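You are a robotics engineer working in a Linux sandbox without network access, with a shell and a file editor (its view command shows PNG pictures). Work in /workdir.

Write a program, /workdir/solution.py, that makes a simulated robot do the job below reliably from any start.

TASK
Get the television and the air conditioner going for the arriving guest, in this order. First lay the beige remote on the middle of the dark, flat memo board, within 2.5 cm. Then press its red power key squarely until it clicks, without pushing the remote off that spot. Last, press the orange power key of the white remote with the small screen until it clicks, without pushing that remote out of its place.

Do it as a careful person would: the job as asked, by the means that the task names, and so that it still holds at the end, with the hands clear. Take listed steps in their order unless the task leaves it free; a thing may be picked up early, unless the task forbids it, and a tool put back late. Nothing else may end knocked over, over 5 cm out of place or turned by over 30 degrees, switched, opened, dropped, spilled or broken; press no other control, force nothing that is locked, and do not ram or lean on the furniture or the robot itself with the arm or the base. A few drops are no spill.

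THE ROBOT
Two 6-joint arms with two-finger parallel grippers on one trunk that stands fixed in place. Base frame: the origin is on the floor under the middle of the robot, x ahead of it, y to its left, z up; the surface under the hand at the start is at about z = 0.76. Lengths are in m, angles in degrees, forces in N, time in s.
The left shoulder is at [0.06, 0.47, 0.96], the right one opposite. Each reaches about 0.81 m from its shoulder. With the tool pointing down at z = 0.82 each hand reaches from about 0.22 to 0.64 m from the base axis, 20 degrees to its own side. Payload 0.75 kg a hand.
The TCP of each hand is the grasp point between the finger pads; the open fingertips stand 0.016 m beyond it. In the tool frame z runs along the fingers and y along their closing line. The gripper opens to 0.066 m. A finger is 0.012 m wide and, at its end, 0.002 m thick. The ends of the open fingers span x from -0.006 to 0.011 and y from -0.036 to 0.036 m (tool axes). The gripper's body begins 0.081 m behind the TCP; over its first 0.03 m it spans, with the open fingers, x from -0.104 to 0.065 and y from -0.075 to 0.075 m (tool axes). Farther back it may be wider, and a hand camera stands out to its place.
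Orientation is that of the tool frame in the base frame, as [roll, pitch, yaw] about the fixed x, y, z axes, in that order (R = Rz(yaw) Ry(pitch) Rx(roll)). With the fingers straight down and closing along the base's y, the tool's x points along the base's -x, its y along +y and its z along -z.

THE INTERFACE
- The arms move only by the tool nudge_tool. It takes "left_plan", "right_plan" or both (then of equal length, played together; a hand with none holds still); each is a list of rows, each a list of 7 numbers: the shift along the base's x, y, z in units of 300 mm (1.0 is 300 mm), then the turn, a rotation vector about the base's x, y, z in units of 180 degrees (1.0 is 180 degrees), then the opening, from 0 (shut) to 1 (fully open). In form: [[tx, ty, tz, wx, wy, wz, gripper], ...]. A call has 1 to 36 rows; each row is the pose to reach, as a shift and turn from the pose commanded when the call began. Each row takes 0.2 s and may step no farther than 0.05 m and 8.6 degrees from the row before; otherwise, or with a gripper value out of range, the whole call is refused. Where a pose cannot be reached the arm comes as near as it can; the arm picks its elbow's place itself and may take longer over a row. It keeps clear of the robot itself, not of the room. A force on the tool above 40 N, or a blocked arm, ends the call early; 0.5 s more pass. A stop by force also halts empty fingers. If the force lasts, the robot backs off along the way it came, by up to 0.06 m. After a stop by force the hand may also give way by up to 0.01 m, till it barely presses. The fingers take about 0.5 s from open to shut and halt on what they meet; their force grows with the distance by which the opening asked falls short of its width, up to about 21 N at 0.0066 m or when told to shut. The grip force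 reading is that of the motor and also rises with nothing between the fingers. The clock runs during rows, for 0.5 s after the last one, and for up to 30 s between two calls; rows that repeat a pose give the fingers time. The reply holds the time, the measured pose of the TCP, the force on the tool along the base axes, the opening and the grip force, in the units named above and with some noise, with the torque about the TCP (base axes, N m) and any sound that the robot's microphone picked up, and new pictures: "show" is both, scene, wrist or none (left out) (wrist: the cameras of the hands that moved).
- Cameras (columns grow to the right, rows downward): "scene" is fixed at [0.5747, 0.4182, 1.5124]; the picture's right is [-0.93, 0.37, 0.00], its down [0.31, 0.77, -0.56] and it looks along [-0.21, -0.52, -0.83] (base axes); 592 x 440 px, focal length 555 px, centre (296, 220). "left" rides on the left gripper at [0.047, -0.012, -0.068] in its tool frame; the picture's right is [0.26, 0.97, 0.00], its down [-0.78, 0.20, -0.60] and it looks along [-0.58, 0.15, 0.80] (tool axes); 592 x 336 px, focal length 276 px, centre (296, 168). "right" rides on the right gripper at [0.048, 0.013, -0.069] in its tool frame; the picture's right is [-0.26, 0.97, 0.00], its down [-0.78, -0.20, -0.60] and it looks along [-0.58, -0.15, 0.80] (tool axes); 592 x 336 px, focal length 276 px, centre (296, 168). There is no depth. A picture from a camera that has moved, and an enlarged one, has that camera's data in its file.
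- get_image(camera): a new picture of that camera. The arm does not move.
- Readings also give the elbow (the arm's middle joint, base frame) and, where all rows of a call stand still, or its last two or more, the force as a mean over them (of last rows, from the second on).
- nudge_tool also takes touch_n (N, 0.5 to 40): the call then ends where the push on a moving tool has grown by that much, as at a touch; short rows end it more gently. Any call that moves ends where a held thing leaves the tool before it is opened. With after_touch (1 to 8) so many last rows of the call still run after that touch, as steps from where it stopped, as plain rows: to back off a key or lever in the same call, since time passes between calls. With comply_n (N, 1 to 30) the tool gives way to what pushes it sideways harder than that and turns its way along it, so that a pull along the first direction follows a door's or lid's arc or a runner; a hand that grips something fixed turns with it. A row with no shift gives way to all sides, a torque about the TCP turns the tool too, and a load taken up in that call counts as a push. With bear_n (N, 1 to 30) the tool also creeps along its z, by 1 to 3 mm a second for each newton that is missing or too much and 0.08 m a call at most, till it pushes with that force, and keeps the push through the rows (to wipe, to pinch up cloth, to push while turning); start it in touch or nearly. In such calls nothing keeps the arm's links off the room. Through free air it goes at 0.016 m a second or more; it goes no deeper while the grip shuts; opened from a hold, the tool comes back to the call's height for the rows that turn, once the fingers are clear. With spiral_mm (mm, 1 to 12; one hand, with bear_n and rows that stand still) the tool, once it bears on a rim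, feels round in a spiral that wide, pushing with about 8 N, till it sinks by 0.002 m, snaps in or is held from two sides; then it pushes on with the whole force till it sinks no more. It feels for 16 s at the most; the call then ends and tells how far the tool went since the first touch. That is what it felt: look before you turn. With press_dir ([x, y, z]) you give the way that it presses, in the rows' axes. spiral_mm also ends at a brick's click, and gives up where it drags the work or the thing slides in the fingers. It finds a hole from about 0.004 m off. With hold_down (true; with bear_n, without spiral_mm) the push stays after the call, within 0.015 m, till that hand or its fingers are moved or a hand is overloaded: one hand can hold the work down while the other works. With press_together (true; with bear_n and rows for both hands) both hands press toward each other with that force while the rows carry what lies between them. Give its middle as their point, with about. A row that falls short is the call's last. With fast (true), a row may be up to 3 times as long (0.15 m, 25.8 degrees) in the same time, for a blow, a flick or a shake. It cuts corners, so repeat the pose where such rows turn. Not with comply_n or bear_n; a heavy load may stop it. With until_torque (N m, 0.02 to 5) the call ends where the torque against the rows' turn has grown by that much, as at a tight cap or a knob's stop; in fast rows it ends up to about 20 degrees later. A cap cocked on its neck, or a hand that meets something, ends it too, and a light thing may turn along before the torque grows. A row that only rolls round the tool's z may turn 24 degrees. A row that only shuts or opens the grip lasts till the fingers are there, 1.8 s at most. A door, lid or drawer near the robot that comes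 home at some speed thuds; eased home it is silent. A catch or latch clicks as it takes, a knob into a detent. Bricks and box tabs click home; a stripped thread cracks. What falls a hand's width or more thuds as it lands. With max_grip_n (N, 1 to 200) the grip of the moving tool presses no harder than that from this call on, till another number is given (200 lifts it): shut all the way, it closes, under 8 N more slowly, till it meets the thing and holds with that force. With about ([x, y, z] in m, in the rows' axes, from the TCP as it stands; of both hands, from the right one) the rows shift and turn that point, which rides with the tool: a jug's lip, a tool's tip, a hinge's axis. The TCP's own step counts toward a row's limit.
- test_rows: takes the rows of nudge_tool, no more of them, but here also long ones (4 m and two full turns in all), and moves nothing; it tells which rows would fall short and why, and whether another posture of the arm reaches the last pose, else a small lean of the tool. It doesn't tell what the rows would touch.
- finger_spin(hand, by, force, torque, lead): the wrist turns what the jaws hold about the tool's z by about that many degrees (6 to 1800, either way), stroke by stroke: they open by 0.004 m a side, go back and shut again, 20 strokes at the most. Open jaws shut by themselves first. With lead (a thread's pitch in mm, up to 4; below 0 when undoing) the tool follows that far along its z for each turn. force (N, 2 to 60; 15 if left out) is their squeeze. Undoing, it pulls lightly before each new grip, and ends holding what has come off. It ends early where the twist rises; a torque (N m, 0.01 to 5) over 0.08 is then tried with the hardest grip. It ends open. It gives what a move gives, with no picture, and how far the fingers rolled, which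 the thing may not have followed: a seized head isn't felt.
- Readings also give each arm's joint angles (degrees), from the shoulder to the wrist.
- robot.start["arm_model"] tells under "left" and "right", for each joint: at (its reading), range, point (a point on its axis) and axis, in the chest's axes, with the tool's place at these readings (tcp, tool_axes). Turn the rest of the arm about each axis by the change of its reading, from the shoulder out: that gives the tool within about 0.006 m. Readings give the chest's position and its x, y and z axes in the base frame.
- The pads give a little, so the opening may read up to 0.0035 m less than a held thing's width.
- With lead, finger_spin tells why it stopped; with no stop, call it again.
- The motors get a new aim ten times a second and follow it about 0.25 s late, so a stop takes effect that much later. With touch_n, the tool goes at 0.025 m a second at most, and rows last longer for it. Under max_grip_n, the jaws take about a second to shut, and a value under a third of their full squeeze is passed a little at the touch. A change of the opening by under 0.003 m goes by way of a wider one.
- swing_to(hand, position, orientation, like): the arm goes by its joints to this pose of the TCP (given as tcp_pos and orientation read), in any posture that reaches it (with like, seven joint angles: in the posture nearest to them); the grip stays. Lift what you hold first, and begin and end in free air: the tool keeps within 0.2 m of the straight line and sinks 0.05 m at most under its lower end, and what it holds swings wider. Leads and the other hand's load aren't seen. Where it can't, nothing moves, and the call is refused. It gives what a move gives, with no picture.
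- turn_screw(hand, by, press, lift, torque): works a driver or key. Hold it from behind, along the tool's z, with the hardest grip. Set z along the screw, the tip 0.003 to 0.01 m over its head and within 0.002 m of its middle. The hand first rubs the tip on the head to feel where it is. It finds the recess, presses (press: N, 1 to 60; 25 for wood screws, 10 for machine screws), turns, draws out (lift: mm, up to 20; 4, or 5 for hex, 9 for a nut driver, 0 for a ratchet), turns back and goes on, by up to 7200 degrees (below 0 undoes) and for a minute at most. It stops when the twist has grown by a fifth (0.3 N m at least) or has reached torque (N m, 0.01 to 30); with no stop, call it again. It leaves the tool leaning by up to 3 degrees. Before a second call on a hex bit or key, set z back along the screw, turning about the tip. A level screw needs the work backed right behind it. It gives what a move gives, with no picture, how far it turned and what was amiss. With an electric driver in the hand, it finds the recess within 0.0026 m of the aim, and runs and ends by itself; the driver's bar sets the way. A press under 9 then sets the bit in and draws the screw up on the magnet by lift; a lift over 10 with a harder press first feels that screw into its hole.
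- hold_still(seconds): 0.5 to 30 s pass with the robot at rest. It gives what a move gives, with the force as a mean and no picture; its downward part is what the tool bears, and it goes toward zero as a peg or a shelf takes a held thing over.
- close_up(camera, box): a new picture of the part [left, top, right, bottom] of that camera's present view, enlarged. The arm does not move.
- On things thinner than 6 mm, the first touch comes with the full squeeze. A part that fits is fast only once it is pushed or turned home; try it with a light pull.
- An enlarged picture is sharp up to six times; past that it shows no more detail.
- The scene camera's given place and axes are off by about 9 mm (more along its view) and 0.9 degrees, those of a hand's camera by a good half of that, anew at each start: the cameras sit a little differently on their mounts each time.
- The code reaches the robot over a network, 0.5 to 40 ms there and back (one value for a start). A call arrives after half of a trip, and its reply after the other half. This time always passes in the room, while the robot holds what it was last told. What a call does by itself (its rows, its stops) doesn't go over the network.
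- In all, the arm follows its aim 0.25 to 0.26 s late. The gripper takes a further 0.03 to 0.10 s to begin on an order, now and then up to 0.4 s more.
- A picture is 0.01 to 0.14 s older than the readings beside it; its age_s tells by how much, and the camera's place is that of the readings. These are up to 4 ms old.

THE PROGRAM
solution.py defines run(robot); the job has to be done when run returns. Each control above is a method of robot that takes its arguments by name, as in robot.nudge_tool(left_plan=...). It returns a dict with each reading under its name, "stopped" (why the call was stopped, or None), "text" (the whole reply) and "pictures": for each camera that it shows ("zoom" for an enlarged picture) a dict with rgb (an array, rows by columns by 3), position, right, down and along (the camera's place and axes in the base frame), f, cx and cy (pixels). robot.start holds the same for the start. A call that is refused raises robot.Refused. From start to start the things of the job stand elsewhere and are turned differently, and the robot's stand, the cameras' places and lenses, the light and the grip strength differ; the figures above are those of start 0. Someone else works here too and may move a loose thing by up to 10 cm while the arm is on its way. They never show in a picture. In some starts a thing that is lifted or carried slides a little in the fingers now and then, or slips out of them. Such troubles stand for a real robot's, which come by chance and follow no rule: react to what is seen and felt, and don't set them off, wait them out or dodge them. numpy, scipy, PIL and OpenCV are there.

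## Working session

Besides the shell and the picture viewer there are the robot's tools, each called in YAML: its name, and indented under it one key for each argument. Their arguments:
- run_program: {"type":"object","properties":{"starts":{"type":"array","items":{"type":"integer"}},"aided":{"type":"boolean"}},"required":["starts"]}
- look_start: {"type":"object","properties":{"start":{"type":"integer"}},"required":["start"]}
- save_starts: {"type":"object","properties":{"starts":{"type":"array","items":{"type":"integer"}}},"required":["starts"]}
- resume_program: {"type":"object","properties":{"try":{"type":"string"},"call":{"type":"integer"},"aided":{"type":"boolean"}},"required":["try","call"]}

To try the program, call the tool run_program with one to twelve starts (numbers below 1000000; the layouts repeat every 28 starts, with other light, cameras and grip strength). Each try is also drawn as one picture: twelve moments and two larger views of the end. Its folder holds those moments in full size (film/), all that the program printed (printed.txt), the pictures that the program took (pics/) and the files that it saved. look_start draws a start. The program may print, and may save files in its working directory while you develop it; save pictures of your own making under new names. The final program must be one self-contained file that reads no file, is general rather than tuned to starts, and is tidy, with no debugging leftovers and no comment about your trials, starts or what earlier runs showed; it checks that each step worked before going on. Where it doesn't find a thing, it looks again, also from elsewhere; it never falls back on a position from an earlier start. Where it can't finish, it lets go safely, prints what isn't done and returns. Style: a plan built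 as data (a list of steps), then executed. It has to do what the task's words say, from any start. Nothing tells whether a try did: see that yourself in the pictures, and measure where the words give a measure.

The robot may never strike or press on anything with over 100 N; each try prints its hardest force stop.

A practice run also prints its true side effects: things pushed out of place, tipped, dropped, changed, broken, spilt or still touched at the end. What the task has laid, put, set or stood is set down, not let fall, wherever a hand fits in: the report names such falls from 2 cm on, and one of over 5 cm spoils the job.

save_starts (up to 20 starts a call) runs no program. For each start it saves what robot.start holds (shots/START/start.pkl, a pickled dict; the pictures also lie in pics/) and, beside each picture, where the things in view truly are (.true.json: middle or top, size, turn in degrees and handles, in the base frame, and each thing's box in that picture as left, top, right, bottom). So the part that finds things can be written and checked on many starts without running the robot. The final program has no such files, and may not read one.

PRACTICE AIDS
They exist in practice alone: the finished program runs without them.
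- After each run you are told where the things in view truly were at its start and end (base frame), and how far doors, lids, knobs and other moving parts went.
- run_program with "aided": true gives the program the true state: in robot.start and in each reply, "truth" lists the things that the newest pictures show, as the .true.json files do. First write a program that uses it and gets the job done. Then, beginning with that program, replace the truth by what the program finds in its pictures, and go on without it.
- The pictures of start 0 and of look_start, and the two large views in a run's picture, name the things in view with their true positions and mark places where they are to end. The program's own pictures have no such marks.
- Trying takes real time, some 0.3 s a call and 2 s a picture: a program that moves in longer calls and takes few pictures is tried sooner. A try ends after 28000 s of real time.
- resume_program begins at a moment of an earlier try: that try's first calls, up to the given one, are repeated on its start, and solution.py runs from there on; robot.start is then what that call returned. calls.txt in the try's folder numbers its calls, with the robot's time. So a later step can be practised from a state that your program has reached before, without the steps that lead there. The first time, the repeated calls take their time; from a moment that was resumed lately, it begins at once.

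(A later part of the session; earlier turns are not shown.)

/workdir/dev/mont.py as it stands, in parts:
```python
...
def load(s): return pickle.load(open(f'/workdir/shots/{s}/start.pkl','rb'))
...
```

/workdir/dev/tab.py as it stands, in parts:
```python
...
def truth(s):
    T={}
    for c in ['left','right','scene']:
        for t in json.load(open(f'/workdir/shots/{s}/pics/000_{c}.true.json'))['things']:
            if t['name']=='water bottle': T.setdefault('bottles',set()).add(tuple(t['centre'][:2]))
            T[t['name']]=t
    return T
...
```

```bash
cd /workdir; cat src/c_vision.py src/d_search.py
```

```text
# ---------------------------------------------------------------- pictures and outline fitting

class View:
    """A picture with its camera's pose (x right, y down, z ahead)."""

    def __init__(self, picture, pose=None):
        self.rgb = cv2.GaussianBlur(picture["rgb"].astype(np.float32), (0, 0), 0.7)
        self.pose = camera_pose(picture) if pose is None else pose
        self.f = picture["f"]
        self.centre = np.array([picture["cx"], picture["cy"]]) - 0.5
        self.clear = np.zeros(self.rgb.shape[:2], np.uint8)
        self.clear[2:-2, 2:-2] = 1

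    def pixels(self, points):
        local = (points - self.pose[:3, 3]) @ self.pose[:3, :3]
        return self.centre + self.f * local[..., :2] / np.maximum(local[..., 2:], 0.005)

    def on_level(self, pixels, z):
        """Where the rays through these pixels meet the height z."""
        flat = (np.asarray(pixels, float) - self.centre) / self.f
        rays = flat @ self.pose[:3, :2].T + self.pose[:3, 2]
        return self.pose[:3, 3] + rays * (z - self.pose[2, 3]) / rays[..., 2:]

    def sample(self, pixels, image=None):
        pixels = np.clip(pixels, -9, 9999).astype(np.float32)
        return cv2.remap(self.rgb if image is None else image, pixels, None, cv2.INTER_LINEAR)

    def hide(self, points, margin=3):
        """Leave out what lies behind the convex solid with these corners."""
        hull = cv2.convexHull(np.clip(self.pixels(points), -9999, 9999).astype(np.int32))
        cv2.fillConvexPoly(self.clear, hull, 0)
        cv2.polylines(self.clear, [hull], True, 0, 2 * margin)


def camera_pose(picture):
    pose = make_pose(picture["position"])
    axes = np.array([picture["right"], picture["down"], picture["along"]]).T
    pose[:3, :3] = Rotation.from_matrix(axes).as_matrix()
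    return pose


def outline(view, pose, part):
    """Evenly spread points of a part's outline that are in view: own coordinates, pixels, normals."""
    pixels = view.pixels(transform(pose, part.points))
    start = cv2.convexHull(pixels.astype(np.float32), returnPoints=False)[:, 0]
    end = np.roll(start, -1)
    sides = pixels[end] - pixels[start]
    lengths = np.linalg.norm(sides, axis=1) + 1e-9
    reached = np.cumsum(lengths)
    marks = np.arange(0, reached[-1], np.clip(np.sqrt(reached[-1]) / 4, 2, 10))
    side = np.searchsorted(reached, marks)
    share = 1 - (reached[side] - marks)[:, None] / lengths[side, None]
    depth = (transform(pose, part.points) - view.pose[:3, 3]) @ view.pose[:3, 2]
    near, far = np.maximum(depth[start[side], None], 0.005), np.maximum(depth[end[side], None], 0.005)
    weight = share * near / (share * near + (1 - share) * far)
    points = (1 - weight) * part.points[start[side]] + weight * part.points[end[side]]
    spots = pixels[start[side]] + share * sides[side]
    normals = sides[side, ::-1] * [1, -1] / lengths[side, None]
    seen = (view.sample(spots[None], view.clear)[0] > 0) & (points[:, 2] > part.cut_z)
    return points[seen], spots[seen], normals[seen]


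def edge_offsets(view, spots, normals, steps, reach):
    """How far along each normal the fitting colour step lies, in pixels; nan where there is none."""
    along = np.arange(-reach - 1.5, reach + 1.6, 0.5)
    rays = spots[:, None] + along[:, None] * normals[:, None]
    aside = normals[:, None, ::-1] * [1, -1]
    colours = sum(view.sample(rays + k * aside) for k in (-1, 0, 1)) / 3
    strength = ((colours[:, :-4] - colours[:, 4:]) @ np.array(steps).T).max(-1)
    strength *= view.sample(rays[:, 2:-2], view.clear)
    before, here, after = strength[:, :-2], strength[:, 1:-1], strength[:, 2:]
    along = along[3:-3]
    merit = np.where((here > before) & (here >= after) & (here > 6),
                     np.sqrt(np.abs(here)) * np.exp(-0.7 * (along / reach) ** 2), 0)
    best = np.arange(len(spots)), merit.argmax(1)
    bend = np.minimum(before[best] - 2 * here[best] + after[best], -1e-6)
    offsets = along[best[1]] + 0.25 * (before[best] - after[best]) / bend
    return np.where(merit[best] > 0, offsets, np.nan)


def match_edges(views, pose, parts, reach):
    """Per view: outline points, their normals, the edges found for them and their parts' numbers."""
    matches = []
    for view in views:
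        found = [(np.zeros((0, 3)), np.zeros((0, 2)), np.zeros((0, 2)), np.zeros(0, int))]
        for number, part in enumerate(parts):
            points, spots, normals = outline(view, pose, part)
            if len(points):
                offsets = edge_offsets(view, spots, normals, part.steps, reach(view))
                found.append((points, normals, spots + offsets[:, None] * normals, np.full(len(points), number)))
        matches.append([np.concatenate(column) for column in zip(*found)])
    return matches


def edge_errors(views, pose, matches):
    return np.concatenate([((view.pixels(transform(pose, points)) - edges) * normals).sum(1)
                           for view, (points, normals, edges, _) in zip(views, matches)])


@dataclass
class Fit:
    pose: np.ndarray
    seen: np.ndarray
    matched: np.ndarray

    def share(self, parts=slice(None)):
        """The share of the visible outline that lies on an edge of the picture."""
        return self.matched[parts].sum() / max(self.seen[parts].sum(), 1)


def fit_outlines(views, parts, guess, spread, doubt):
    """The pose near guess at which the parts' outlines lie on the pictures' edges.

    spread: how freely each of the six coordinates may leave guess; doubt: how far off it may be.
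    """
    pose, spread = guess, np.asarray(spread)
    distance = np.linalg.norm(point_of(guess, parts[0].points.mean(0)) - views[0].pose[:3, 3])
    for shrink in (1, 1, 0.7, 0.5, 0.35, 0.25, 0.15, 0.1, 0, 0):
        def reach(view):
            return np.ceil(np.clip(shrink * doubt * view.f / distance, 2, 40))
        matches = match_edges(views, pose, parts, reach)
        slack = np.concatenate([np.full(len(match[0]), 0.3 * reach(view)) for view, match in zip(views, matches)])
        for _ in range(3):
            errors = edge_errors(views, pose, matches)
            slopes = np.array([edge_errors(views, adjusted(pose, step), matches) - errors
                               for step in np.eye(6) * 1e-5]).T / 1e-5
            good = np.isfinite(errors)
            weights = 0.3 / (slack[good] ** 2 + errors[good] ** 2)
            normal = slopes[good].T * weights @ slopes[good] + np.diag(spread ** -2.0)
            pull = slopes[good].T @ (weights * errors[good]) + difference(pose, guess) / spread ** 2
            pose = adjusted(pose, -np.linalg.solve(normal, pull))
    numbers = np.concatenate([match[3] for match in matches])
    limits = np.concatenate([np.full(len(match[0]), max(1.0, 0.0004 * view.f / distance))
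                             for view, match in zip(views, matches)])
    close = np.abs(np.nan_to_num(edge_errors(views, pose, matches), nan=99)) < limits
    return Fit(pose, np.bincount(numbers, minlength=len(parts)), np.bincount(numbers[close], minlength=len(parts)))


# ---------------------------------------------------------------- searching a picture for things

def redness(rgb):
    return (rgb[..., 0] - rgb[..., 1]) / (rgb[..., 0] + rgb[..., 1] + 8)


def paleness(rgb):
    return np.log(rgb[..., 1] + 10) - 3 * np.clip(redness(rgb), 0.08, 0.4)


def slateness(rgb):
    return -3 * np.clip(redness(rgb), 0.02, 0.3) - np.clip((rgb[..., 1] - 120) / 80, 0, 0.5)


def tanness(rgb):
    yellowness = (rgb[..., 1] - rgb[..., 2]) / (rgb[..., 1] + rgb[..., 2] + 8)
    return np.clip((0.33 - redness(rgb)) / 0.08, 0, 1) * np.clip((yellowness - 0.1) / 0.1, 0, 1)


def likely_places(view, colour, size, z, middle, radius, count, yaws=np.arange(0, 180, 6) * DEG):
    """Level poses at which a box of this size stands out in colour from all that is around it."""
    length, width, height = size
    cell = max(width / 40, 0.002)
    rim = 0.006 + height / 2
    axis = np.arange(-radius - length / 2 - rim, radius + length / 2 + rim, cell)
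    grid = np.stack(np.meshgrid(axis, axis, [height / 2]), -1)[:, :, 0]
    feature = colour(view.rgb)
    found = []
    for yaw in yaws:
        points = transform(flat_pose(*middle[:2], z, yaw), grid)
        pixels = view.pixels(points)
        known = view.sample(pixels, view.clear).astype(np.float32)
        value = view.sample(pixels, feature) * known

        def mean(long, wide, least):
            window = (int(long / cell) | 1, int(wide / cell) | 1)
            share = cv2.blur(known, window)
            return np.where(share > least, cv2.blur(value, window) / np.maximum(share, 1e-3), np.nan)

        ends, flanks = mean(0.008, 0.8 * width, 0.2), mean(0.9 * length, 0.008, 0.2)
        around = [np.roll(strip, sign * round((span / 2 + rim) / cell), across)
                  for strip, span, across in ((ends, length, 1), (flanks, width, 0)) for sign in (1, -1)]
        known_sides = np.isfinite(around).sum(0)
        usual = np.nansum(around, 0) / np.maximum(known_sides, 1)
        score = mean(0.95 * length, 0.9 * width, 0.25) - (np.fmax.reduce(around) + usual) / 2
        near = np.linalg.norm(points[..., :2] - middle[:2], axis=-1) < radius
        score = np.where(near & (known_sides >= 2) & np.isfinite(score), score, 0).astype(np.float32)
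        peaks = (score == cv2.dilate(score, np.ones((9, 9)))) & (score > 0.1)
        found += [(s, *p[:2], yaw) for s, p in zip(score[peaks], points[peaks])]
    places = []
    for _, x, y, yaw in sorted(found, reverse=True):
        pose = flat_pose(x, y, z, yaw)
        if len(places) < count and all(gap_between(pose, other) > 0.8 * width for other in places):
            places.append(pose)
    return places
```

```bash
cd /workdir; cat dev/ex.py dev/kin.py dev/mont.py dev/mm.py dev/tab.py; sed -n 1,80p dev/geo.py; cat solution.py
```

```text
import pickle, numpy as np
from scipy.spatial.transform import Rotation as Rot
class Ex:
    def __init__(s,robot):
        s.robot=robot; s.LOG=[('start',{},dict(robot.start))]; s.cur=robot.start
        s.T={t['name']:t for t in robot.start.get('truth',[])}
    def call(s,name,**k):
        r=getattr(s.robot,name)(**k); s.LOG.append((name,k,dict(r)))
        if 'right_tcp_pos' in r or 'left_tcp_pos' in r: s.cur={**s.cur,**r}
        return r
    def go(s,hand,pos,R,grip,show='none',hold=0,step=0.03,quiet=False,**k):
        c=s.cur
        p0=np.array(c[hand+'_tcp_pos']); R0=Rot.from_euler('xyz',c[hand+'_orientation'],degrees=True)
        dp=np.array(pos)-p0; w=(R*R0.inv()).as_rotvec()
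        n=int(max(1,np.ceil(np.linalg.norm(dp)/step),np.ceil(np.degrees(np.linalg.norm(w))/6)))
        rows=[list(dp*(i+1)/n/0.3)+list(w*(i+1)/n/np.pi)+[grip] for i in range(n)]
        rows+=[rows[-1]]*hold
        r=s.call('nudge_tool',**{hand+'_plan':rows},show=show,**k)
        e=np.array(r[hand+'_tcp_pos'])-pos
        if not quiet: print('go',np.round(pos,4),'err mm',np.round(e*1000,1),'rot',np.round(np.degrees((Rot.from_euler('xyz',r[hand+'_orientation'],degrees=True)*R.inv()).as_rotvec()),1),'F',r[hand+'_wrist_force'],r['stopped'],r['clock'],r[hand+'_joint angles'])
        return r
    def zoom(s,pt,half):
        p=s.robot.start['pictures']['scene']; d=np.array(pt)-p['position']
        u=p['cx']+p['f']*(d@p['right'])/(d@p['along']); v=p['cy']+p['f']*(d@p['down'])/(d@p['along'])
        hv=half*440/592
        u=np.clip(u,half,592-half); v=np.clip(v,hv,440-hv)
        return s.call('close_up',camera='scene',box=[int(u-half),int(v-hv),int(u+half),int(v+hv)])
    def save(s): pickle.dump(s.LOG,open('log.pkl','wb'))
def ori(az,lean,spin=0):
    down=Rot.from_euler('xyz',[180,0,180],degrees=True)
    return Rot.from_euler('z',az,degrees=True)*Rot.from_euler('y',-lean,degrees=True)*down*Rot.from_euler('z',spin,degrees=True)
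import numpy as np
from scipy.spatial.transform import Rotation as Rot
J=[0,1,3,4,5,6]
class Kin:
    def __init__(s,start,hand):
        m=start['arm_model'][hand]; c=np.array(start['chest position'])
        s.at=np.radians(np.array(m['at'])[J]); s.pt=np.array(m['point'])[J]+np.array([0,0,0.96]); s.ax=np.array(m['axis'])[J]
        s.ax/=np.linalg.norm(s.ax,axis=1)[:,None]
        s.tcp=np.array(m['tcp'])+[0,0,0.96]; s.R=Rot.from_matrix(np.array(m['tool_axes']).T).as_matrix()
    def fk(s,q):
        R=np.eye(3);t=np.zeros(3);A=[];P=[]
        for i in range(6):
            A.append(R@s.ax[i]);P.append(R@s.pt[i]+t)
            r=Rot.from_rotvec(s.ax[i]*(q[i]-s.at[i])).as_matrix()
            t=R@(s.pt[i]-r@s.pt[i])+t;R=R@r
        p=R@s.tcp+t;A=np.array(A);P=np.array(P)
        return p,R@s.R,np.vstack([np.cross(A,p-P).T,A.T])
    def ik(s,p,R,q):
        q=np.array(q,float)
        for _ in range(30):
            p0,R0,Jm=s.fk(q); e=np.r_[p-p0,Rot.from_matrix(R@R0.T).as_rotvec()]
            if np.abs(e).max()<1e-7:break
            q=q+np.linalg.solve(Jm.T@Jm+1e-8*np.eye(6),Jm.T@e)
        return q
def pose(r,h): return np.array(r[h+'_tcp_pos']),Rot.from_euler('xyz',r[h+'_orientation'],degrees=True).as_matrix()
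def qof(r,h): return np.radians(np.array(r[h+'_joint angles'])[J])
import pickle,sys,numpy as np,cv2
def load(s): return pickle.load(open(f'/workdir/shots/{s}/start.pkl','rb'))
def mont(ims,cols):
    h=max(i.shape[0] for i in ims); w=max(i.shape[1] for i in ims)
    rows=(len(ims)+cols-1)//cols
    o=np.zeros((rows*h,cols*w,3),np.uint8)
    for k,i in enumerate(ims): o[k//cols*h:k//cols*h+i.shape[0],k%cols*w:k%cols*w+i.shape[1]]=i
    return o
if __name__=='__main__':
    cam=sys.argv[1]; out=sys.argv[2]; ims=[]
    for s in sys.argv[3:]:
        im=load(s)['pictures'][cam]['rgb'][:,:,::-1].copy()
        cv2.putText(im,s,(5,25),0,0.9,(0,255,255),2); ims.append(im)
    cv2.imwrite(out,mont(ims,3))
import sys,cv2
from mont import mont
cv2.imwrite(sys.argv[1],mont([cv2.imread(f) for f in sys.argv[3:]],int(sys.argv[2])))
import json,glob,pickle,sys,numpy as np
def truth(s):
    T={}
    for c in ['left','right','scene']:
        for t in json.load(open(f'/workdir/shots/{s}/pics/000_{c}.true.json'))['things']:
            if t['name']=='water bottle': T.setdefault('bottles',set()).add(tuple(t['centre'][:2]))
            T[t['name']]=t
    return T
if __name__=='__main__':
  for s in range(34):
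    T=truth(s)
    d=pickle.load(open(f'shots/{s}/start.pkl','rb'))
    R=np.array(d['arm_model']['right']['point'][1][:2]);L=np.array(d['arm_model']['left']['point'][1][:2])
    g=lambda n:np.array(T[n]['centre'][:2]) if n in T else np.array([np.nan]*2)
    n=np.linalg.norm
    tv,b,k=g('TV remote'),g('memo board'),g('air conditioner power key')
    print(s,'tv',tv,T['TV remote']['yaw'],'R%.3f'%n(tv-R),'| b',b,(T['memo board']['yaw']+90)%180,'R%.3f L%.3f'%(n(b-R),n(b-L)),'| k',k,T['air conditioner remote']['yaw'],'L%.3f'%n(k-L),'| bot',min(T['bottles'],key=lambda p:p[1]),T['TV remote']['foot_top_z'][0],R,np.round(d['right_tcp_pos'],2),np.round(d['left_tcp_pos'],2))
import sys,pickle,numpy as np
exec(''.join(open(f'/workdir/src/{n}.py').read() for n in ('a_base','b_models','c_vision','d_search')))
from mont import mont
np.set_printoptions(precision=2,suppress=True,linewidth=200)
def tv(g):
    g={k:v/1e3 for k,v in g.items()}; H=g['H']; T=H+g['kh']
    P=[slab((g['L'],g['W'],H),g['r'],g['b'],PALE),button((g['px'],-g['py']),g['pl'],g['pw'],g['pr'],H,T,WARM),button((g['px'],g['py']),g['ml'],g['mw'],g['mr'],H,T,DARK)]
    P+=[button((x,y),g['dl'],g['dw'],g['dr'],H,T,DARK) for x in (g['d1'],g['d2']) for y in (-g['dy'],0,g['dy'])]
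    return P
TV=dict(L=146,W=38,H=16,r=7,b=2.5,kh=1.6,px=62.6,py=10.7,pl=7.8,pw=8.8,pr=2.8,ml=5.8,mw=8.8,mr=2.8,dl=9.3,dw=9.3,dr=3,d1=47.6,d2=35.2,dy=11.6)
def ac(g):
    g={k:v/1e3 for k,v in g.items()}; H=g['H']; T=H+g['kh']
    return [slab((g['L'],g['W'],H),g['r'],g['b'],PALE),button((g['px'],-g['py']),g['pl'],g['pw'],g['pr'],H,T,WARM),button((g['sx'],0),g['sl'],g['sw'],1e-4,H,H+0.0002,DARK),button((g['ix'],0),g['il'],g['iw'],1e-4,H,H+0.0004,DARK)]+[button((x,y),g['ql'],g['qw'],g['pr'],H,T,[(-.3,-.3,-.9)]) for x in (-.051,-.030,-.011,.008) for y in (-g['py'],g['py']) if (x,y)!=(-.030,-g['py'])]
AC=dict(L=156,W=43,H=18,r=8,b=2.5,kh=1.6,px=-30,py=9.5,pl=8.6,pw=12.2,pr=3,sx=49.5,sl=38.5,sw=33,ix=49.5,il=34.5,iw=29,ql=8.6,qw=12.2)
def draw(view,pose,parts,z=1):
    im=cv2.resize(np.clip(view.rgb[...,::-1],0,255).astype(np.uint8),None,fx=z,fy=z)
    for p in parts:
        for s in outline(view,pose,p)[1]: cv2.circle(im,tuple(np.round((s+.5)*z-.5).astype(int)),0 if z==1 else 1,(0,255,0),-1)
    return im
def tool(r,h): return make_pose(r[h+'_tcp_pos'],Rotation.from_euler('xyz',r[h+'_orientation'],degrees=True).as_rotvec())
def finger(g,w,sg):
    g={k:v/1e3 for k,v in g.items()}
    return np.array([[x,sg*(w/2+y),0.016-h] for h,xs,ys in ((0,(g['x0'],g['x1']),(g['y0'],g['y1'])),(0.025,(g['x2'],g['x3']),(g['y2'],g['y3']))) for x in xs for y in ys])
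FG=dict(x0=-2.2,x1=7.5,y0=0,y1=1.4,x2=-11,x3=13.6,y2=2,y3=12.5)
def bundle(data,build,g,fixed,spread,iters=3,verbose=True):
    """data: list of [views,pose,extra]"""
    from scipy.optimize import least_squares
    keys=[k for k in g if k not in fixed]
    for it in range(iters):
        rows=[];rhs=[]
        for d in data:
            views,pose,extra=d
            parts=build(g,*extra)
            f=fit_outlines(views,parts,pose,spread,0.003); d[1]=pose=f.pose
            ms=match_edges(views,pose,parts,lambda v:3); e=edge_errors(views,pose,ms); ok=np.isfinite(e)
            Jp=np.array([edge_errors(views,adjusted(pose,s),ms)-e for s in np.eye(6)*1e-5]).T/1e-5
            def sup(parts):
                out=[]
                for v,(pts,nr,ed,nb) in zip(views,ms):
                    o=np.zeros(len(pts))
                    for i,p in enumerate(parts):
                        m=nb==i; o[m]=(nr[m]@v.pixels(transform(pose,p.points)).T).max(1) if m.any() else 0
                    out.append(o)
                return np.concatenate(out)
            s0=sup(parts)
            Jg=np.array([(sup(build({**g,k:g[k]+0.02},*extra))-sup(build({**g,k:g[k]-0.02},*extra)))/0.04 for k in keys]).T
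            w=1/np.sqrt(0.3**2+e[ok]**2); A=np.vstack([Jp[ok]*w[:,None],np.diag(1/np.array(spread))]); B=np.vstack([Jg[ok]*w[:,None],np.zeros((6,len(keys)))]); r=np.r_[e[ok]*w,np.zeros(6)]
            Q=np.linalg.qr(A)[0]; rows.append(B-Q@(Q.T@B)); rhs.append(r-Q@(Q.T@r))
            if it==iters-1 and verbose: print('%.2f/%.2f'%(f.share(),np.median(np.abs(e[ok]))),end=' ')
        B=np.vstack(rows+[np.eye(len(keys))*3]); r=np.concatenate(rhs+[np.zeros(len(keys))])
        dg=-np.linalg.lstsq(B,r,rcond=None)[0]
        g={**g,**{k:round(float(g[k]+x),2) for k,x in zip(keys,dg)}}
    print(); print(g); return g
import sys; sys.path.insert(0,'/workdir/dev')
from ex import *
def run(robot):
    e=Ex(robot); rng=np.random.default_rng(0)
    try:
        T=e.T
        tv=np.array(T['TV remote']['centre']); ac=np.array(T['air conditioner remote']['centre'])
        e.zoom(tv,55); e.zoom(ac,55)
        e.zoom(tv+[0.05,0,0],49); e.zoom(ac,49)
        def raw(hand,d,g,show='none'):
            return e.call('nudge_tool',**{hand+'_plan':[list(np.array(d)/0.3)+[0,0,0,g]]},show=show)
        for hand,c in (('right',tv),('left',ac)):
            for off,az,lean,spin in [([0,0,0.14],0,0,0),([0.02,0,0.08],0,10,0),([0.0,0,0.04],0,20,0),([0.07,0,0.06],0,25,0)]:
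                R=ori(az,lean,spin)
                e.go(hand,c+off,R,1); e.go(hand,c+off,R,1,show='wrist')
                e.call('close_up',camera=hand,box=[148,20,444,188])
            for g in (1,0.7,0.35,0):
                e.call('nudge_tool',**{hand+'_plan':[[0,0,0,0,0,0,g]]*3},show='wrist')
                e.call('close_up',camera=hand,box=[180,60,420,196])
            e.call('close_up',camera=hand,box=[246,80,346,136])
            k=0
            for ax in (2,0,1):
                for sgn,n in ((1,8),(-1,14),(1,6)):
                    for i in range(n):
                        d=np.zeros(3); d[ax]=sgn*0.0015
                        raw(hand,d,0,show='wrist' if i%2==1 and hand=='right' else 'none')
            e.go(hand,c+[-0.05,0,0.2],ori(0,0),1)
            if hand=='right': e.go(hand,[0.4,-0.35,1.0],ori(0,0),1)
    finally: e.save()
```

```bash
cd /workdir; cat dev/g6.py dev/g3.py dev/grip.py dev/tip.py; python3 -c "
import pickle,numpy as np
d=pickle.load(open('shots/0/start.pkl','rb'))
for k,v in d.items():
    if k!='pictures': print(k,v)
print({k:(v if k!='rgb' else v.shape) for k,v in d['pictures']['right'].items()})
L=pickle.load(open('runs/005_start6/log.pkl','rb'))
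for n,k,r in L[5:7]:
    print(n,k)
    print({a:b for a,b in r.items() if a not in('pictures','truth')})
"; cat shots/0/pics/000_scene.true.json | head -c 5000
```

```text
from geo import *
from tab import truth
from mont import load
def board(g): return [slab((g['L']/1e3,g['W']/1e3,g['H']/1e3),g['r']/1e3,g['b']/1e3,SLATE)]
BG=dict(L=172,W=110,H=8,r=6,b=1.5)
def tray(g):
    g={k:v/1e3 for k,v in g.items()}
    return [Part(np.array([[sx*g['L']/2,sy*y,z] for sx in (1,-1) for sy in (1,-1) for y,z in ((g['W']/2,0),(g['W']/2,g['h']),(g['m'],g['H']))]),[(0,1,0)])]
TG=dict(L=420,W=280,h=46,H=62,m=65)
tvm,acm=tv_remote(),ac_remote()
DB=[];DT=[];cols={}
for s in range(34):
    T=truth(s); v=View(load(s)['pictures']['scene'])
    t=T['memo board']; p0=flat_pose(*t['centre'][:2],0.76,(t['yaw']+90)*DEG)
    P=likely_places(v,slateness,(.172,.11,.008),0.76,p0[:3,3],0.06,1)[0]
    f=fit_outlines([v],board(BG),P,[.02,.02,.01,.01,.01,.1],0.008); off=f.pose[:3,3]-p0[:3,3]
    nl=T['night light']['centre']; pt=flat_pose(nl[0]+.145,nl[1]-.475,0.76,np.pi/2)
    ft=fit_outlines([v],tray(TG),shifted(pt,off),[.02,.02,.002,.005,.005,.02],0.012)
    print(s,'%.2f %.2f'%(f.share(),ft.share()),ft.seen,off*1e3,(ft.pose[:3,3]-pt[:3,3]-off)*1e3,end=' | ')
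    DB.append([[v],f.pose,()]); DT.append([[v],ft.pose,()])
    def col(pose,pts): return np.median(v.sample(v.pixels(transform(shifted(pose,off),np.array(pts)))[None])[0],0)
    t=T['TV remote']; a=T['air conditioner remote']
    c=[col(flat_pose(*t['centre'][:2],.76,0),[[x,y,.016] for x in (-.06,-.05,.025) for y in (-.005,0,.01)]),col(flat_pose(*a['centre'][:2],.76,(a['yaw']+90)*DEG),[[x,0,.018] for x in (-.06,-.04,.02)]),col(p0,[[0,0,.008]]),col(pt,[[x,y,.008] for x in (.05,.1,.14) for y in (-.08,0,.08)]),col(flat_pose(*t['centre'][:2],.76,0),[[x,.04,0] for x in (-.05,0,.05)])]
    print(' '.join('%d,%d,%d'%tuple(x) for x in c))
bundle(DB,board,BG,['H','b','L'],[.02,.02,.01,.01,.01,.1],3,False)
g=bundle(DT,tray,TG,['H','L'],[.02,.02,.002,.005,.005,.02],4,False)
cv2.imwrite('dev/m1.png',mont([draw(DT[i][0][0],DT[i][1],tray(g)) for i in (4,23,24)],3))
from geo import *
SP=[.02,.02,.015,.06,.06,.1]
def hidef(v,tp,w):
    for sg in (1,-1):
        P=np.array([[x,sg*(w/2+y),0.016-h] for h,xs,ys in ((0,(-.003,.008),(0,.0025)),(.04,(-.018,.018),(.003,.02)),(.06,(-.026,.029),(.004,.026))) for x in xs for y in ys])
        v.hide(transform(tp,P),4)
D={'tv':[],'ac':[]}; ims=[]
for run,offs in (('005_start6',{'right':[-1.8,2.57,-4.84],'left':[1.4,1.1,5.8]}),('003_start0',{'right':[0,0,0]})):
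    L=pickle.load(open(f'runs/{run}/log.pkl','rb')); T={t['name']:t for t in L[0][2]['truth']}; last=None; k=0
    for n,a,r in L[1:]:
        if n=='nudge_tool': last=r
        for cam,p in r.get('pictures',{}).items():
            c=a.get('camera',cam)
            if c=='scene' and cam!='zoom': continue
            if c!='scene' and (last[c+'_gripper_width']<0.06 or a.get('box',[0])[0]==180): continue
            v=View(p)
            if c!='scene': hidef(v,tool(last,c)@make_pose(np.array(offs[c])/1e3),last[c+'_gripper_width'])
            for nm,name,build,g,size in (('tv','TV remote',tv,TV,(.146,.038,.016)),('ac','air conditioner remote',ac,AC,(.156,.043,.018))):
                t=T[name]; yaw=(t['yaw']+(-90 if nm=='tv' else 90))*DEG
                if c!='scene' and (c=='right')!=(nm=='tv'): continue
                p0=flat_pose(*t['centre'][:2],0.76,yaw); best=None
                if c=='scene' and np.abs(v.pixels(p0[:3,3])-[296,220]).max()>250: continue
                for dx in (-.02,-.01,0,.01):
                    for dy in (-.03,-.02,-.01,0,.01):
                        f=fit_outlines([v],build(g),shifted(p0,[dx,dy,0]),SP,0.008)
                        if best is None or f.matched.sum()>best.matched.sum(): best=f
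                print(run,c,nm,'%.2f'%best.share(),best.matched,difference(best.pose,p0)*[1e3,1e3,1e3,57,57,57])
                if best.share()>0.5 and best.matched[1]>3: D[nm].append([[v],best.pose,()])
pickle.dump({k:[(d[0][0].__dict__,d[1]) for d in x] for k,x in D.items()},open('dev/D.pkl','wb'))
TV=bundle(D['tv'],tv,TV,['L','H'],SP,5)
AC=bundle(D['ac'],ac,AC,['L','H'],SP,5)
cv2.imwrite('dev/m1.png',mont([draw(d[0][0],d[1],tv(TV)) for d in D['tv'][:6]]+[draw(d[0][0],d[1],ac(AC)) for d in D['ac'][1:7]],3))
import pickle,numpy as np,cv2
from scipy.spatial.transform import Rotation as Rot
from mont import mont
L=pickle.load(open('runs/004_start3/log.pkl','rb'))
ims=[];last=None;k=0
for n,a,r in L:
    if n=='nudge_tool': last=r
    if n=='close_up':
        p=r['pictures']['zoom']; im=p['rgb'][:,:,::-1].astype(np.float32)
        im=(255*(im/255)**0.6).astype(np.uint8)
        if k<5:
            R=Rot.from_euler('xyz',last['right_orientation'],degrees=True); t=np.array(last['right_tcp_pos'])
            ax=0 if k==3 else 1
            # rectify on the tool's plane: 4 px per mm
            U,V=np.meshgrid((np.arange(592)-296)/3.2e3,(np.arange(440)-360)/3.2e3)
            P=np.zeros(U.shape+(3,)); P[...,ax]=U; P[...,2]=V
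            d=R.apply(P.reshape(-1,3))+t-p['position']
            u=p['cx']+p['f']*(d@p['right'])/(d@p['along']); v=p['cy']+p['f']*(d@p['down'])/(d@p['along'])
            im=cv2.remap(im,u.reshape(U.shape).astype(np.float32),v.reshape(U.shape).astype(np.float32),cv2.INTER_LINEAR)
            for x in range(296%32,592,32):
                for y in range(360%32,440,32): cv2.circle(im,(x,y),1,(0,255,255),-1)
            cv2.circle(im,(296,360),4,(0,255,0),1)
        ims.append(im);k+=1
cv2.imwrite('dev/m1.png',mont([ims[i] for i in (0,2,3,4,5,6)],3))
import pickle,numpy as np,cv2
from kin import pose
np.set_printoptions(precision=2,suppress=True,linewidth=200)
L=pickle.load(open('runs/005_start6/log.pkl','rb'))
last=None
for n,a,r in L[1:]:
    if n=='nudge_tool': last=r
    if n=='close_up' and a['box']==[180,60,420,196]:
        h=a['camera']; p=r['pictures']['zoom']; w=last[h+'_gripper_width']
        t,R=pose(last,h); C=R.T@np.array([p['right'],p['down'],p['along']]).T; c=R.T@(p['position']-t)
        im=cv2.GaussianBlur(p['rgb'].astype(np.float32),(0,0),0.8)
        m=(im[...,0]<0.55*np.median(im[40:100,200:400,0])).astype(np.uint8)
        cs,_=cv2.findContours(m,cv2.RETR_EXTERNAL,cv2.CHAIN_APPROX_NONE)
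        print(h,w,'cam',c*1000,p['f'])
        for k in cs:
            if cv2.contourArea(k)<2000: continue
            P=cv2.approxPolyDP(k,1.3,True)[:,0].astype(float)
            d=np.c_[(P[:,0]+.5-p['cx'])/p['f'],(P[:,1]+.5-p['cy'])/p['f'],np.ones(len(P))]@C.T
            X=c+d*((0.016-c[2])/d[:,2])[:,None]
            print('   ',' '.join('(%.1f,%.1f)'%(x*1000,y*1000) for (x,y,z),q in zip(X,P) ))
stopped None
text clock: 0.0
left_tcp_pos: [0.3223, 0.1478, 1.0079]
left_orientation: [179.4, -0.4, 180.0]
left_wrist_force: [-0.4, 0.0, -0.7]
left_wrist_torque: [-0.04, -0.06, -0.02]
left_gripper_width: 0.0661
left_gripper_force: 0.0
left_joint angles: [50.9, 11.9, 0.0, 84.5, 0.0, 84.4, 50.8]
left_elbow: [0.135, 0.3773, 1.2392]
right_tcp_pos: [0.4226, -0.2404, 0.9623]
right_orientation: [-179.6, -0.4, -179.9]
right_wrist_force: [-0.9, -1.2, 0.3]
right_wrist_torque: [0.02, -0.04, -0.02]
right_gripper_width: 0.066
right_gripper_force: 0.1
right_joint angles: [32.4, 15.9, 0.0, 87.6, -0.1, 77.1, 32.3]
right_elbow: [0.1767, -0.3957, 1.2308]
chest position: [0.0001, 0.0, 0.96]
chest axes: [[1.0, 0.0, 0.0], [0.0, 1.0, 0.0], [0.0, 0.0, 1.0]]
clock 0.0
left_tcp_pos [0.3223, 0.1478, 1.0079]
left_orientation [179.4, -0.4, 180.0]
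left_wrist_force [-0.4, 0.0, -0.7]
left_wrist_torque [-0.04, -0.06, -0.02]
left_gripper_width 0.0661
left_gripper_force 0.0
left_joint angles [50.9, 11.9, 0.0, 84.5, 0.0, 84.4, 50.8]
left_elbow [0.135, 0.3773, 1.2392]
right_tcp_pos [0.4226, -0.2404, 0.9623]
right_orientation [-179.6, -0.4, -179.9]
right_wrist_force [-0.9, -1.2, 0.3]
right_wrist_torque [0.02, -0.04, -0.02]
right_gripper_width 0.066
right_gripper_force 0.1
right_joint angles [32.4, 15.9, 0.0, 87.6, -0.1, 77.1, 32.3]
right_elbow [0.1767, -0.3957, 1.2308]
chest position [0.0001, 0.0, 0.96]
chest axes [[1.0, 0.0, 0.0], [0.0, 1.0, 0.0], [0.0, 0.0, 1.0]]
arm_model {'left': {'at': [50.9, 11.89, 0.0, 84.54, -0.05, 84.35, 50.82], 'range': [[-175.0, 175.0], [-104.0, 70.0], [0.0, 0.0], [2.0, 178.0], [-175.0, 175.0], [-105.0, 126.0], [-175.0, 175.0]], 'point': [[0.06, 0.47, -0.048], [0.06, 0.47, 0.0], [0.06, 0.47, 0.0], [0.1357, 0.3768, 0.2813], [0.2611, 0.2226, 0.2589], [0.3238, 0.1455, 0.2477], [0.3229, 0.1466, 0.1429]], 'axis': [[0.0, 0.0, -1.0], [0.776, 0.6307, 0.0], [0.0, 0.0, 0.0], [0.776, 0.6307, 0.0], [-0.6267, 0.7711, 0.1121], [0.7761, 0.6306, 0.0008], [0.0081, -0.0112, 0.9999]], 'slides': [False, False, False, False, False, False, False], 'tcp': [0.3222, 0.1477, 0.0479], 'tool_axes': [[-1.0, 0.0007, 0.0073], [0.0008, 0.9999, 0.0112], [-0.0073, 0.0112, -0.9999]]}, 'right': {'at': [32.39, 15.93, 0.0, 87.59, -0.13, 77.11, 32.27], 'range': [[-175.0, 175.0], [-104.0, 70.0], [0.0, 0.0], [2.0, 178.0], [-175.0, 175.0], [-105.0, 126.0], [-175.0, 175.0]], 'point': [[0.06, -0.47, -0.0481], [0.06, -0.47, 0.0], [0.06, -0.47, 0.0], [0.1779, -0.3952, 0.2721], [0.3421, -0.2911, 0.2254], [0.4242, -0.239, 0.202], [0.4234, -0.2398, 0.0973]], 'axis': [[0.0, 0.0, 1.0], [-0.5356, 0.8444, 0.0], [0.0, 0.0, 0.0], [-0.5356, 0.8444,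 0.0], [0.8211, 0.5208, -0.2338], [-0.5361, 0.8442, -0.0022], [-0.0081, -0.0078, -0.9999]], 'slides': [False, False, False, False, False, False, False], 'tcp': [0.4227, -0.2405, 0.0023], 'tool_axes': [[-1.0, -0.0018, 0.0073], [-0.0018, 1.0, -0.0078], [-0.0073, -0.0078, -0.9999]]}}
{'position': array([ 0.3764, -0.2263,  1.0317]), 'right': array([ 0.2549,  0.9669, -0.0083]), 'down': array([ 0.7806, -0.2007,  0.5919]), 'along': array([ 0.5708, -0.1574, -0.8059]), 'f': 275.8, 'cx': 296.0, 'cy': 168.0, 'age_s': 0.111, 'rgb': (336, 592, 3)}
nudge_tool {'right_plan': [[np.float64(0.07728571428571429), np.float64(0.03847619047619047), np.float64(-0.029190476190476204), np.float64(0.0003177359838749068), np.float64(-0.0003171819133449294), np.float64(-8.047258023306952e-05), 1], [np.float64(0.15457142857142858), np.float64(0.07695238095238094), np.float64(-0.05838095238095241), np.float64(0.0006354719677498136), np.float64(-0.0006343638266898588), np.float64(-0.00016094516046613903), 1], [np.float64(0.23185714285714287), np.float64(0.1154285714285714), np.float64(-0.0875714285714286), np.float64(0.0009532079516247205), np.float64(-0.0009515457400347882), np.float64(-0.00024141774069920855), 1], [np.float64(0.30914285714285716), np.float64(0.15390476190476188), np.float64(-0.11676190476190482), np.float64(0.0012709439354996273), np.float64(-0.0012687276533797176), np.float64(-0.00032189032093227806), 1], [np.float64(0.3864285714285714), np.float64(0.19238095238095235), np.float64(-0.14595238095238103), np.float64(0.0015886799193745341), np.float64(-0.001585909566724647), np.float64(-0.0004023629011653476), 1], [np.float64(0.46371428571428575), np.float64(0.2308571428571428), np.float64(-0.1751428571428572), np.float64(0.001906415903249441), np.float64(-0.0019030914800695763), np.float64(-0.0004828354813984171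), 1], [np.float64(0.5409999999999999), np.float64(0.2693333333333333), np.float64(-0.20433333333333342), np.float64(0.0022241518871243477), np.float64(-0.002220273393414506), np.float64(-0.0005633080616314866), 1]], 'show': 'none'}
{'stopped': None, 'text': "clock: 2.1\nleft_tcp_pos: [0.3904, 0.1513, 0.9822]\nleft_orientation: [179.5, -0.4, -180.0]\nleft_wrist_force: [4.8, -4.3, 2.9]\nleft_wrist_torque: [0.19, 0.24, 0.0]\nleft_gripper_width: 0.066\nleft_gripper_force: 0.0\nleft_joint angles: [44.0, 21.1, 0.0, 75.9, -0.1, 83.6, 43.9]\nleft_elbow: [0.1773, 0.3564, 1.2193]\nright_tcp_pos: [0.5195, -0.1308, 0.9074]\nright_orientation: [-180.0, 0.0, -179.8]\nright_wrist_force: [-22.7, -16.3, -3.4]\nright_wrist_torque: [0.14, -0.16, -0.02]\nright_gripper_width: 0.0658\nright_gripper_force: 0.0\nright_joint angles: [36.4, 51.2, 0.0, 37.7, 0.0, 91.1, 36.2]\nright_elbow: [0.2769, -0.3093, 1.0996]\nright joints allow a turn about the tool's z of: [130.0, -210.0]\nchest position: [0.0001, 0.0001, 0.9599]\nchest axes: [[1.0, 0.0, 0.0], [0.0, 1.0, 0.0], [0.0, 0.0, 1.0]]", 'clock': 2.1, 'left_tcp_pos': [0.3904, 0.1513, 0.9822], 'left_orientation': [179.5, -0.4, -180.0], 'left_wrist_force': [4.8, -4.3, 2.9], 'left_wrist_torque': [0.19, 0.24, 0.0], 'left_gripper_width': 0.066, 'left_gripper_force': 0.0, 'left_joint angles': [44.0, 21.1, 0.0, 75.9, -0.1, 83.6, 43.9], 'left_elbow': [0.1773, 0.3564, 1.2193], 'right_tcp_pos': [0.5195, -0.1308, 0.9074], 'right_orientation': [-180.0, 0.0, -179.8], 'right_wrist_force': [-22.7, -16.3, -3.4], 'right_wrist_torque': [0.14, -0.16, -0.02], 'right_gripper_width': 0.0658, 'right_gripper_force': 0.0, 'right_joint angles': [36.4, 51.2, 0.0, 37.7, 0.0, 91.1, 36.2], 'right_elbow': [0.2769, -0.3093, 1.0996], "right joints allow a turn about the tool's z of":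 [130.0, -210.0], 'chest position': [0.0001, 0.0001, 0.9599], 'chest axes': [[1.0, 0.0, 0.0], [0.0, 1.0, 0.0], [0.0, 0.0, 1.0]]}
nudge_tool {'right_plan': [[np.float64(0.011666666666666863), np.float64(-0.0006666666666666858), np.float64(0.00200000000000015), np.float64(7.796335748696839e-17), np.float64(1.3607186657191967e-19), np.float64(-0.0011111111111111198), 1]], 'show': 'wrist'}
{'stopped': None, 'text': "clock: 2.9\nleft_tcp_pos: [0.3904, 0.1513, 0.9822]\nleft_orientation: [179.5, -0.4, -180.0]\nleft_wrist_force: [4.0, -4.6, 2.8]\nleft_wrist_torque: [0.13, 0.22, 0.01]\nleft_gripper_width: 0.066\nleft_gripper_force: 0.1\nleft_joint angles: [44.0, 21.1, 0.0, 76.0, -0.1, 83.6, 43.9]\nleft_elbow: [0.1773, 0.3564, 1.2193]\nright_tcp_pos: [0.524, -0.1301, 0.9077]\nright_orientation: [-180.0, 0.1, 180.0]\nright_wrist_force: [-24.5, -18.1, -4.0]\nright_wrist_torque: [0.26, -0.2, 0.0]\nright_gripper_width: 0.0658\nright_gripper_force: 0.0\nright_joint angles: [36.2, 52.9, 0.0, 34.5, 0.0, 92.6, 36.2]\nright_elbow: [0.2812, -0.3072, 1.0937]\nright joints allow a turn about the tool's z of: [130.0, -210.0]\nchest position: [0.0001, 0.0001, 0.9599]\nchest axes: [[1.0, 0.0, 0.0], [0.0, 1.0, 0.0], [0.0, 0.0, 1.0]]", 'clock': 2.9, 'left_tcp_pos': [0.3904, 0.1513, 0.9822], 'left_orientation': [179.5, -0.4, -180.0], 'left_wrist_force': [4.0, -4.6, 2.8], 'left_wrist_torque': [0.13, 0.22, 0.01], 'left_gripper_width': 0.066, 'left_gripper_force': 0.1, 'left_joint angles': [44.0, 21.1, 0.0, 76.0, -0.1, 83.6, 43.9], 'left_elbow': [0.1773, 0.3564, 1.2193], 'right_tcp_pos': [0.524, -0.1301, 0.9077], 'right_orientation': [-180.0, 0.1, 180.0], 'right_wrist_force': [-24.5, -18.1, -4.0], 'right_wrist_torque': [0.26, -0.2, 0.0], 'right_gripper_width': 0.0658, 'right_gripper_force': 0.0, 'right_joint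 angles': [36.2, 52.9, 0.0, 34.5, 0.0, 92.6, 36.2], 'right_elbow': [0.2812, -0.3072, 1.0937], "right joints allow a turn about the tool's z of": [130.0, -210.0], 'chest position': [0.0001, 0.0001, 0.9599], 'chest axes': [[1.0, 0.0, 0.0], [0.0, 1.0, 0.0], [0.0, 0.0, 1.0]]}
{"time_s": 0.0, "things": [{"name": "TV remote", "centre": [0.542, -0.139, 0.768], "size": [0.038, 0.146, 0.016], "yaw": 90.0, "tilt": 0, "foot_top_z": [0.76, 0.776], "box": [142, 171, 233, 218]}, {"name": "memo board", "centre": [0.561, 0.012, 0.764], "size": [0.11, 0.172, 0.008], "yaw": -174.0, "tilt": 0, "foot_top_z": [0.76, 0.767], "box": [152, 218, 260, 335]}, {"name": "TV power key", "centre": [0.605, -0.15, 0.776], "handles": [[0.605, -0.15, 0.778]], "moves": "slides", "axis": [0.0, 0.0, -1.0], "now": -0.0, "shut_open": [0.0, 0.002]}, {"name": "air conditioner power key", "centre": [0.513, 0.213, 0.778], "handles": [[0.513, 0.213, 0.78]], "moves": "slides", "axis": [0.0, 0.0, -1.0], "now": -0.0, "shut_open": [0.0, 0.002], "box": [277, 373, 285, 383]}, {"name": "air conditioner remote", "centre": [0.483, 0.204, 0.769], "size": [0.043, 0.156, 0.018], "yaw": 89.0, "tilt": 0, "foot_top_z": [0.76, 0.778], "box": [241, 332, 356, 402]}, {"name": "lid", "centre": [0.35, 0.22, 0.931], "size": [0.03, 0.03, 0.015], "yaw": 70.0, "tilt": 0, "foot_top_z": [0.923, 0.938], "box": [396, 278, 423, 306]}, {"name": "lid", "centre": [0.345, 0.29, 0.931], "size": [0.03, 0.03, 0.015], "yaw": 85.0, "tilt": 0, "foot_top_z": [0.923, 0.938], "box": [429, 328, 459, 358]}, {"name": "water bottle", "centre": [0.35, 0.22, 0.847], "size": [0.056, 0.056, 0.175], "yaw": 70.0, "tilt": 0, "foot_top_z": [0.76, 0.935], "box": [370, 292, 423, 362]}, {"name": "night light", "centre": [0.315, 0.06, 0.835], "size": [0.046, 0.058, 0.024],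 "yaw": 90.0, "tilt": 90, "foot_top_z": [0.806, 0.864], "box": [353, 199, 382, 242]}, {"name": "water bottle", "centre": [0.345, 0.29, 0.847], "size": [0.056, 0.056, 0.175], "yaw": 85.0, "tilt": 0, "foot_top_z": [0.76, 0.935], "box": [396, 338, 456, 408]}, {"name": "lid", "centre": [0.35, 0.36, 0.931], "size": [0.03, 0.03, 0.015], "yaw": 100.0, "tilt": 0, "foot_top_z": [0.923, 0.938], "box": [458, 388, 491, 420]}, {"name": "wooden tray", "centre": [0.46, -0.415, 0.791], "size": [0.42, 0.28, 0.062], "yaw": 90.0, "tilt": 0, "foot_top_z": [0.76, 0.822], "handles": [[0.46, -0.619, 0.816], [0.46, -0.21, 0.816]], "box": [91, 0, 295, 177]}, {"name": "channel up key", "centre": [0.59, -0.151, 0.776], "handles": [[0.59, -0.151, 0.778]], "moves": "slides", "axis": [0.0, 0.0, -1.0], "now": -0.0, "shut_open": [0.0, 0.002]}, {"name": "water bottle", "centre": [0.35, 0.36, 0.847], "size": [0.056, 0.056, 0.175], "yaw": 100.0, "tilt": 0, "foot_top_z": [0.76, 0.935], "box": [418, 393, 485, 440]}, {"name": "cooler key", "centre": [0.475, 0.195, 0.778], "handles": [[0.475, 0.195, 0.78]], "moves": "slides", "axis": [0.0, 0.0, -1.0], "now": -0.0, "shut_open": [0.0, 0.002], "box": [298, 351, 306, 360]}, {"name": "warmer key", "centre": [0.475, 0.214, 0.778], "handles": [[0.475, 0.214, 0.78]], "moves": "slides", "axis": [0.0, 0.0, -1.0], "now": -0.0, "shut_open": [0.0, 0.002], "box": [303, 363, 311, 373]}]}
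```

View /workdir/start0/pics/000_scene.png

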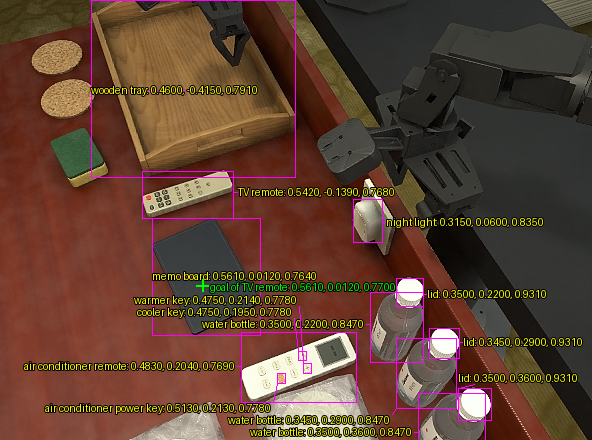

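```bash
cd /workdir; python3 - <<'E'
import sys; sys.path.insert(0,'dev')
from tab import *
for s in range(28):
    T=truth(s); n=np.linalg.norm
    g=lambda k:np.array(T[k]['centre'][:2])
    d=pickle.load(open(f'shots/{s}/start.pkl','rb'))
    R=np.array([.06,-.47]);L=np.array([.06,.47])
    print(s,'tv',g('TV remote'),int(T['TV remote']['yaw']-90),'b',g('memo board'),int((T['memo board']['yaw']+90+90)%180-90),'R%.2f L%.2f'%(n(g('memo board')-R),n(g('memo board')-L)),'ac',g('air conditioner remote'),int((T['air conditioner remote']['yaw']+90+180)%360-180),'L%.2f'%n(g('air conditioner power key')-L),'nl',g('night light'),np.round(d['arm_model']['right']['point'][1],3),np.round(d['chest position'],3))
E
```

```text
0 tv [ 0.542 -0.139] 0 b [0.561 0.012] -84 R0.70 L0.68 ac [0.483 0.204] 179 L0.52 nl [0.315 0.06 ] [ 0.06 -0.47  0.  ] [0.   0.   0.96]
1 tv [ 0.627 -0.203] 0 b [ 0.578 -0.064] 24 R0.66 L0.74 ac [0.5  0.09] 12 L0.57 nl [ 0.315 -0.04 ] [ 0.06 -0.47  0.  ] [-0.   -0.    0.96]
2 tv [ 0.614 -0.207] 0 b [ 0.54  -0.062] 22 R0.63 L0.72 ac [0.612 0.091] 14 L0.66 nl [0.315 0.01 ] [ 0.06 -0.47  0.  ] [ 0.   -0.    0.96]
3 tv [ 0.442 -0.185] 0 b [ 0.424 -0.035] 89 R0.57 L0.62 ac [0.573 0.081] -35 L0.61 nl [0.315 0.01 ] [ 0.06 -0.47  0.  ] [-0.    0.    0.96]
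4 tv [ 0.595 -0.106] 0 b [0.462 0.011] -21 R0.63 L0.61 ac [0.532 0.168] 174 L0.58 nl [0.315 0.06 ] [ 0.06 -0.47  0.  ] [-0.   -0.    0.96]
5 tv [ 0.6   -0.193] 0 b [ 0.516 -0.063] 24 R0.61 L0.70 ac [0.499 0.076] 175 L0.61 nl [0.365 0.01 ] [ 0.06 -0.47  0.  ] [0.   0.   0.96]
6 tv [ 0.523 -0.131] 0 b [ 0.515 -0.003] -20 R0.65 L0.66 ac [0.517 0.129] 8 L0.56 nl [0.365 0.06 ] [ 0.06 -0.47  0.  ] [0.   0.   0.96]
7 tv [ 0.606 -0.095] 0 b [0.466 0.052] -74 R0.66 L0.58 ac [0.542 0.205] 166 L0.58 nl [0.365 0.11 ] [ 0.06 -0.47  0.  ] [-0.   -0.    0.96]
8 tv [ 0.598 -0.217] 0 b [ 0.636 -0.098] -13 R0.69 L0.81 ac [0.514 0.046] -180 L0.64 nl [ 0.315 -0.04 ] [ 0.06 -0.47  0.  ] [0.   0.   0.96]
9 tv [ 0.597 -0.104] 0 b [ 0.532 -0.004] 1 R0.66 L0.67 ac [0.568 0.125] 159 L0.64 nl [0.315 0.06 ] [ 0.06 -0.47  0.  ] [ 0.   -0.    0.96]
10 tv [ 0.562 -0.103] 0 b [0.48  0.002] 0 R0.63 L0.63 ac [0.612 0.107] -3 L0.64 nl [0.315 0.06 ] [ 0.06 -0.47  0.  ] [-0.   -0.    0.96]
11 tv [ 0.487 -0.198] 0 b [ 0.512 -0.061] -19 R0.61 L0.70 ac [0.483 0.125] 160 L0.57 nl [0.315 0.01 ] [ 0.06 -0.47  0.  ] [0.   0.   0.96]
12 tv [ 0.409 -0.186] 0 b [ 0.527 -0.039] 16 R0.64 L0.69 ac [0.487 0.12 ] -161 L0.56 nl [0.315 0.01 ] [ 0.06 -0.47  0.  ] [0.   0.   0.96]
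13 tv [ 0.566 -0.132] 0 b [0.52 0.  ] 0 R0.66 L0.66 ac [0.525 0.151] 125 L0.60 nl [0.315 0.06 ] [ 0.06 -0.47  0.  ] [0.   0.   0.96]
14 tv [ 0.624 -0.155] 0 b [0.432 0.006] 24 R0.60 L0.59 ac [0.634 0.115] -71 L0.65 nl [0.315 0.06 ] [ 0.06 -0.47  0.  ] [-0.    0.    0.96]
15 tv [ 0.402 -0.05 ] 0 b [0.509 0.089] 41 R0.72 L0.59 ac [0.519 0.263] 10 L0.48 nl [0.315 0.16 ] [ 0.06 -0.47  0.  ] [ 0.   -0.    0.96]
16 tv [ 0.579 -0.153] 0 b [ 0.428 -0.001] 17 R0.60 L0.60 ac [0.635 0.114] -149 L0.68 nl [0.315 0.06 ] [ 0.06 -0.47  0.  ] [-0.    0.    0.96]
17 tv [ 0.517 -0.195] 0 b [ 0.44  -0.048] 31 R0.57 L0.64 ac [0.619 0.022] -61 L0.68 nl [0.315 0.01 ] [ 0.06 -0.47  0.  ] [-0.   -0.    0.96]
18 tv [ 0.49 -0.1 ] 0 b [0.52  0.017] -7 R0.67 L0.65 ac [0.502 0.196] -173 L0.54 nl [0.315 0.06 ] [ 0.06 -0.47  0.  ] [ 0.   -0.    0.96]
19 tv [ 0.448 -0.185] 0 b [ 0.596 -0.059] 9 R0.68 L0.75 ac [0.507 0.069] -175 L0.61 nl [0.315 0.01 ] [ 0.06 -0.47  0.  ] [0.   0.   0.96]
20 tv [ 0.612 -0.141] 0 b [0.432 0.014] -9 R0.61 L0.59 ac [0.611 0.097] -97 L0.64 nl [0.315 0.06 ] [ 0.06 -0.47  0.  ] [0.   0.   0.96]
21 tv [ 0.582 -0.163] 0 b [ 0.53  -0.018] 9 R0.65 L0.68 ac [0.574 0.151] 60 L0.62 nl [0.365 0.06 ] [ 0.06 -0.47  0.  ] [-0.   -0.    0.96]
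22 tv [ 0.619 -0.129] 0 b [ 0.504 -0.04 ] 1 R0.62 L0.68 ac [0.436 0.136] -100 L0.48 nl [0.315 0.06 ] [ 0.06 -0.47  0.  ] [-0.   -0.    0.96]
23 tv [ 0.539 -0.173] 0 b [0.511 0.007] -89 R0.66 L0.65 ac [0.486 0.157] -10 L0.51 nl [0.315 0.06 ] [ 0.06 -0.47  0.  ] [-0.    0.    0.96]
24 tv [ 0.579 -0.064] 0 b [0.391 0.106] -71 R0.66 L0.49 ac [0.585 0.224] 172 L0.61 nl [0.315 0.16 ] [ 0.06 -0.47  0.  ] [-0.   -0.    0.96]
25 tv [ 0.464 -0.074] 0 b [0.464 0.049] 12 R0.66 L0.58 ac [0.493 0.203] -169 L0.53 nl [0.315 0.11 ] [ 0.06 -0.47  0.  ] [-0.   -0.    0.96]
26 tv [ 0.62  -0.154] 0 b [ 0.533 -0.006] 18 R0.66 L0.67 ac [0.424 0.14 ] 1 L0.48 nl [0.365 0.06 ] [ 0.06 -0.47  0.  ] [-0.    0.    0.96]
27 tv [ 0.412 -0.11 ] 0 b [ 0.594 -0.087] 57 R0.66 L0.77 ac [0.573 0.142] -169 L0.63 nl [0.315 0.06 ] [ 0.06 -0.47  0.  ] [-0.   -0.    0.96]
```

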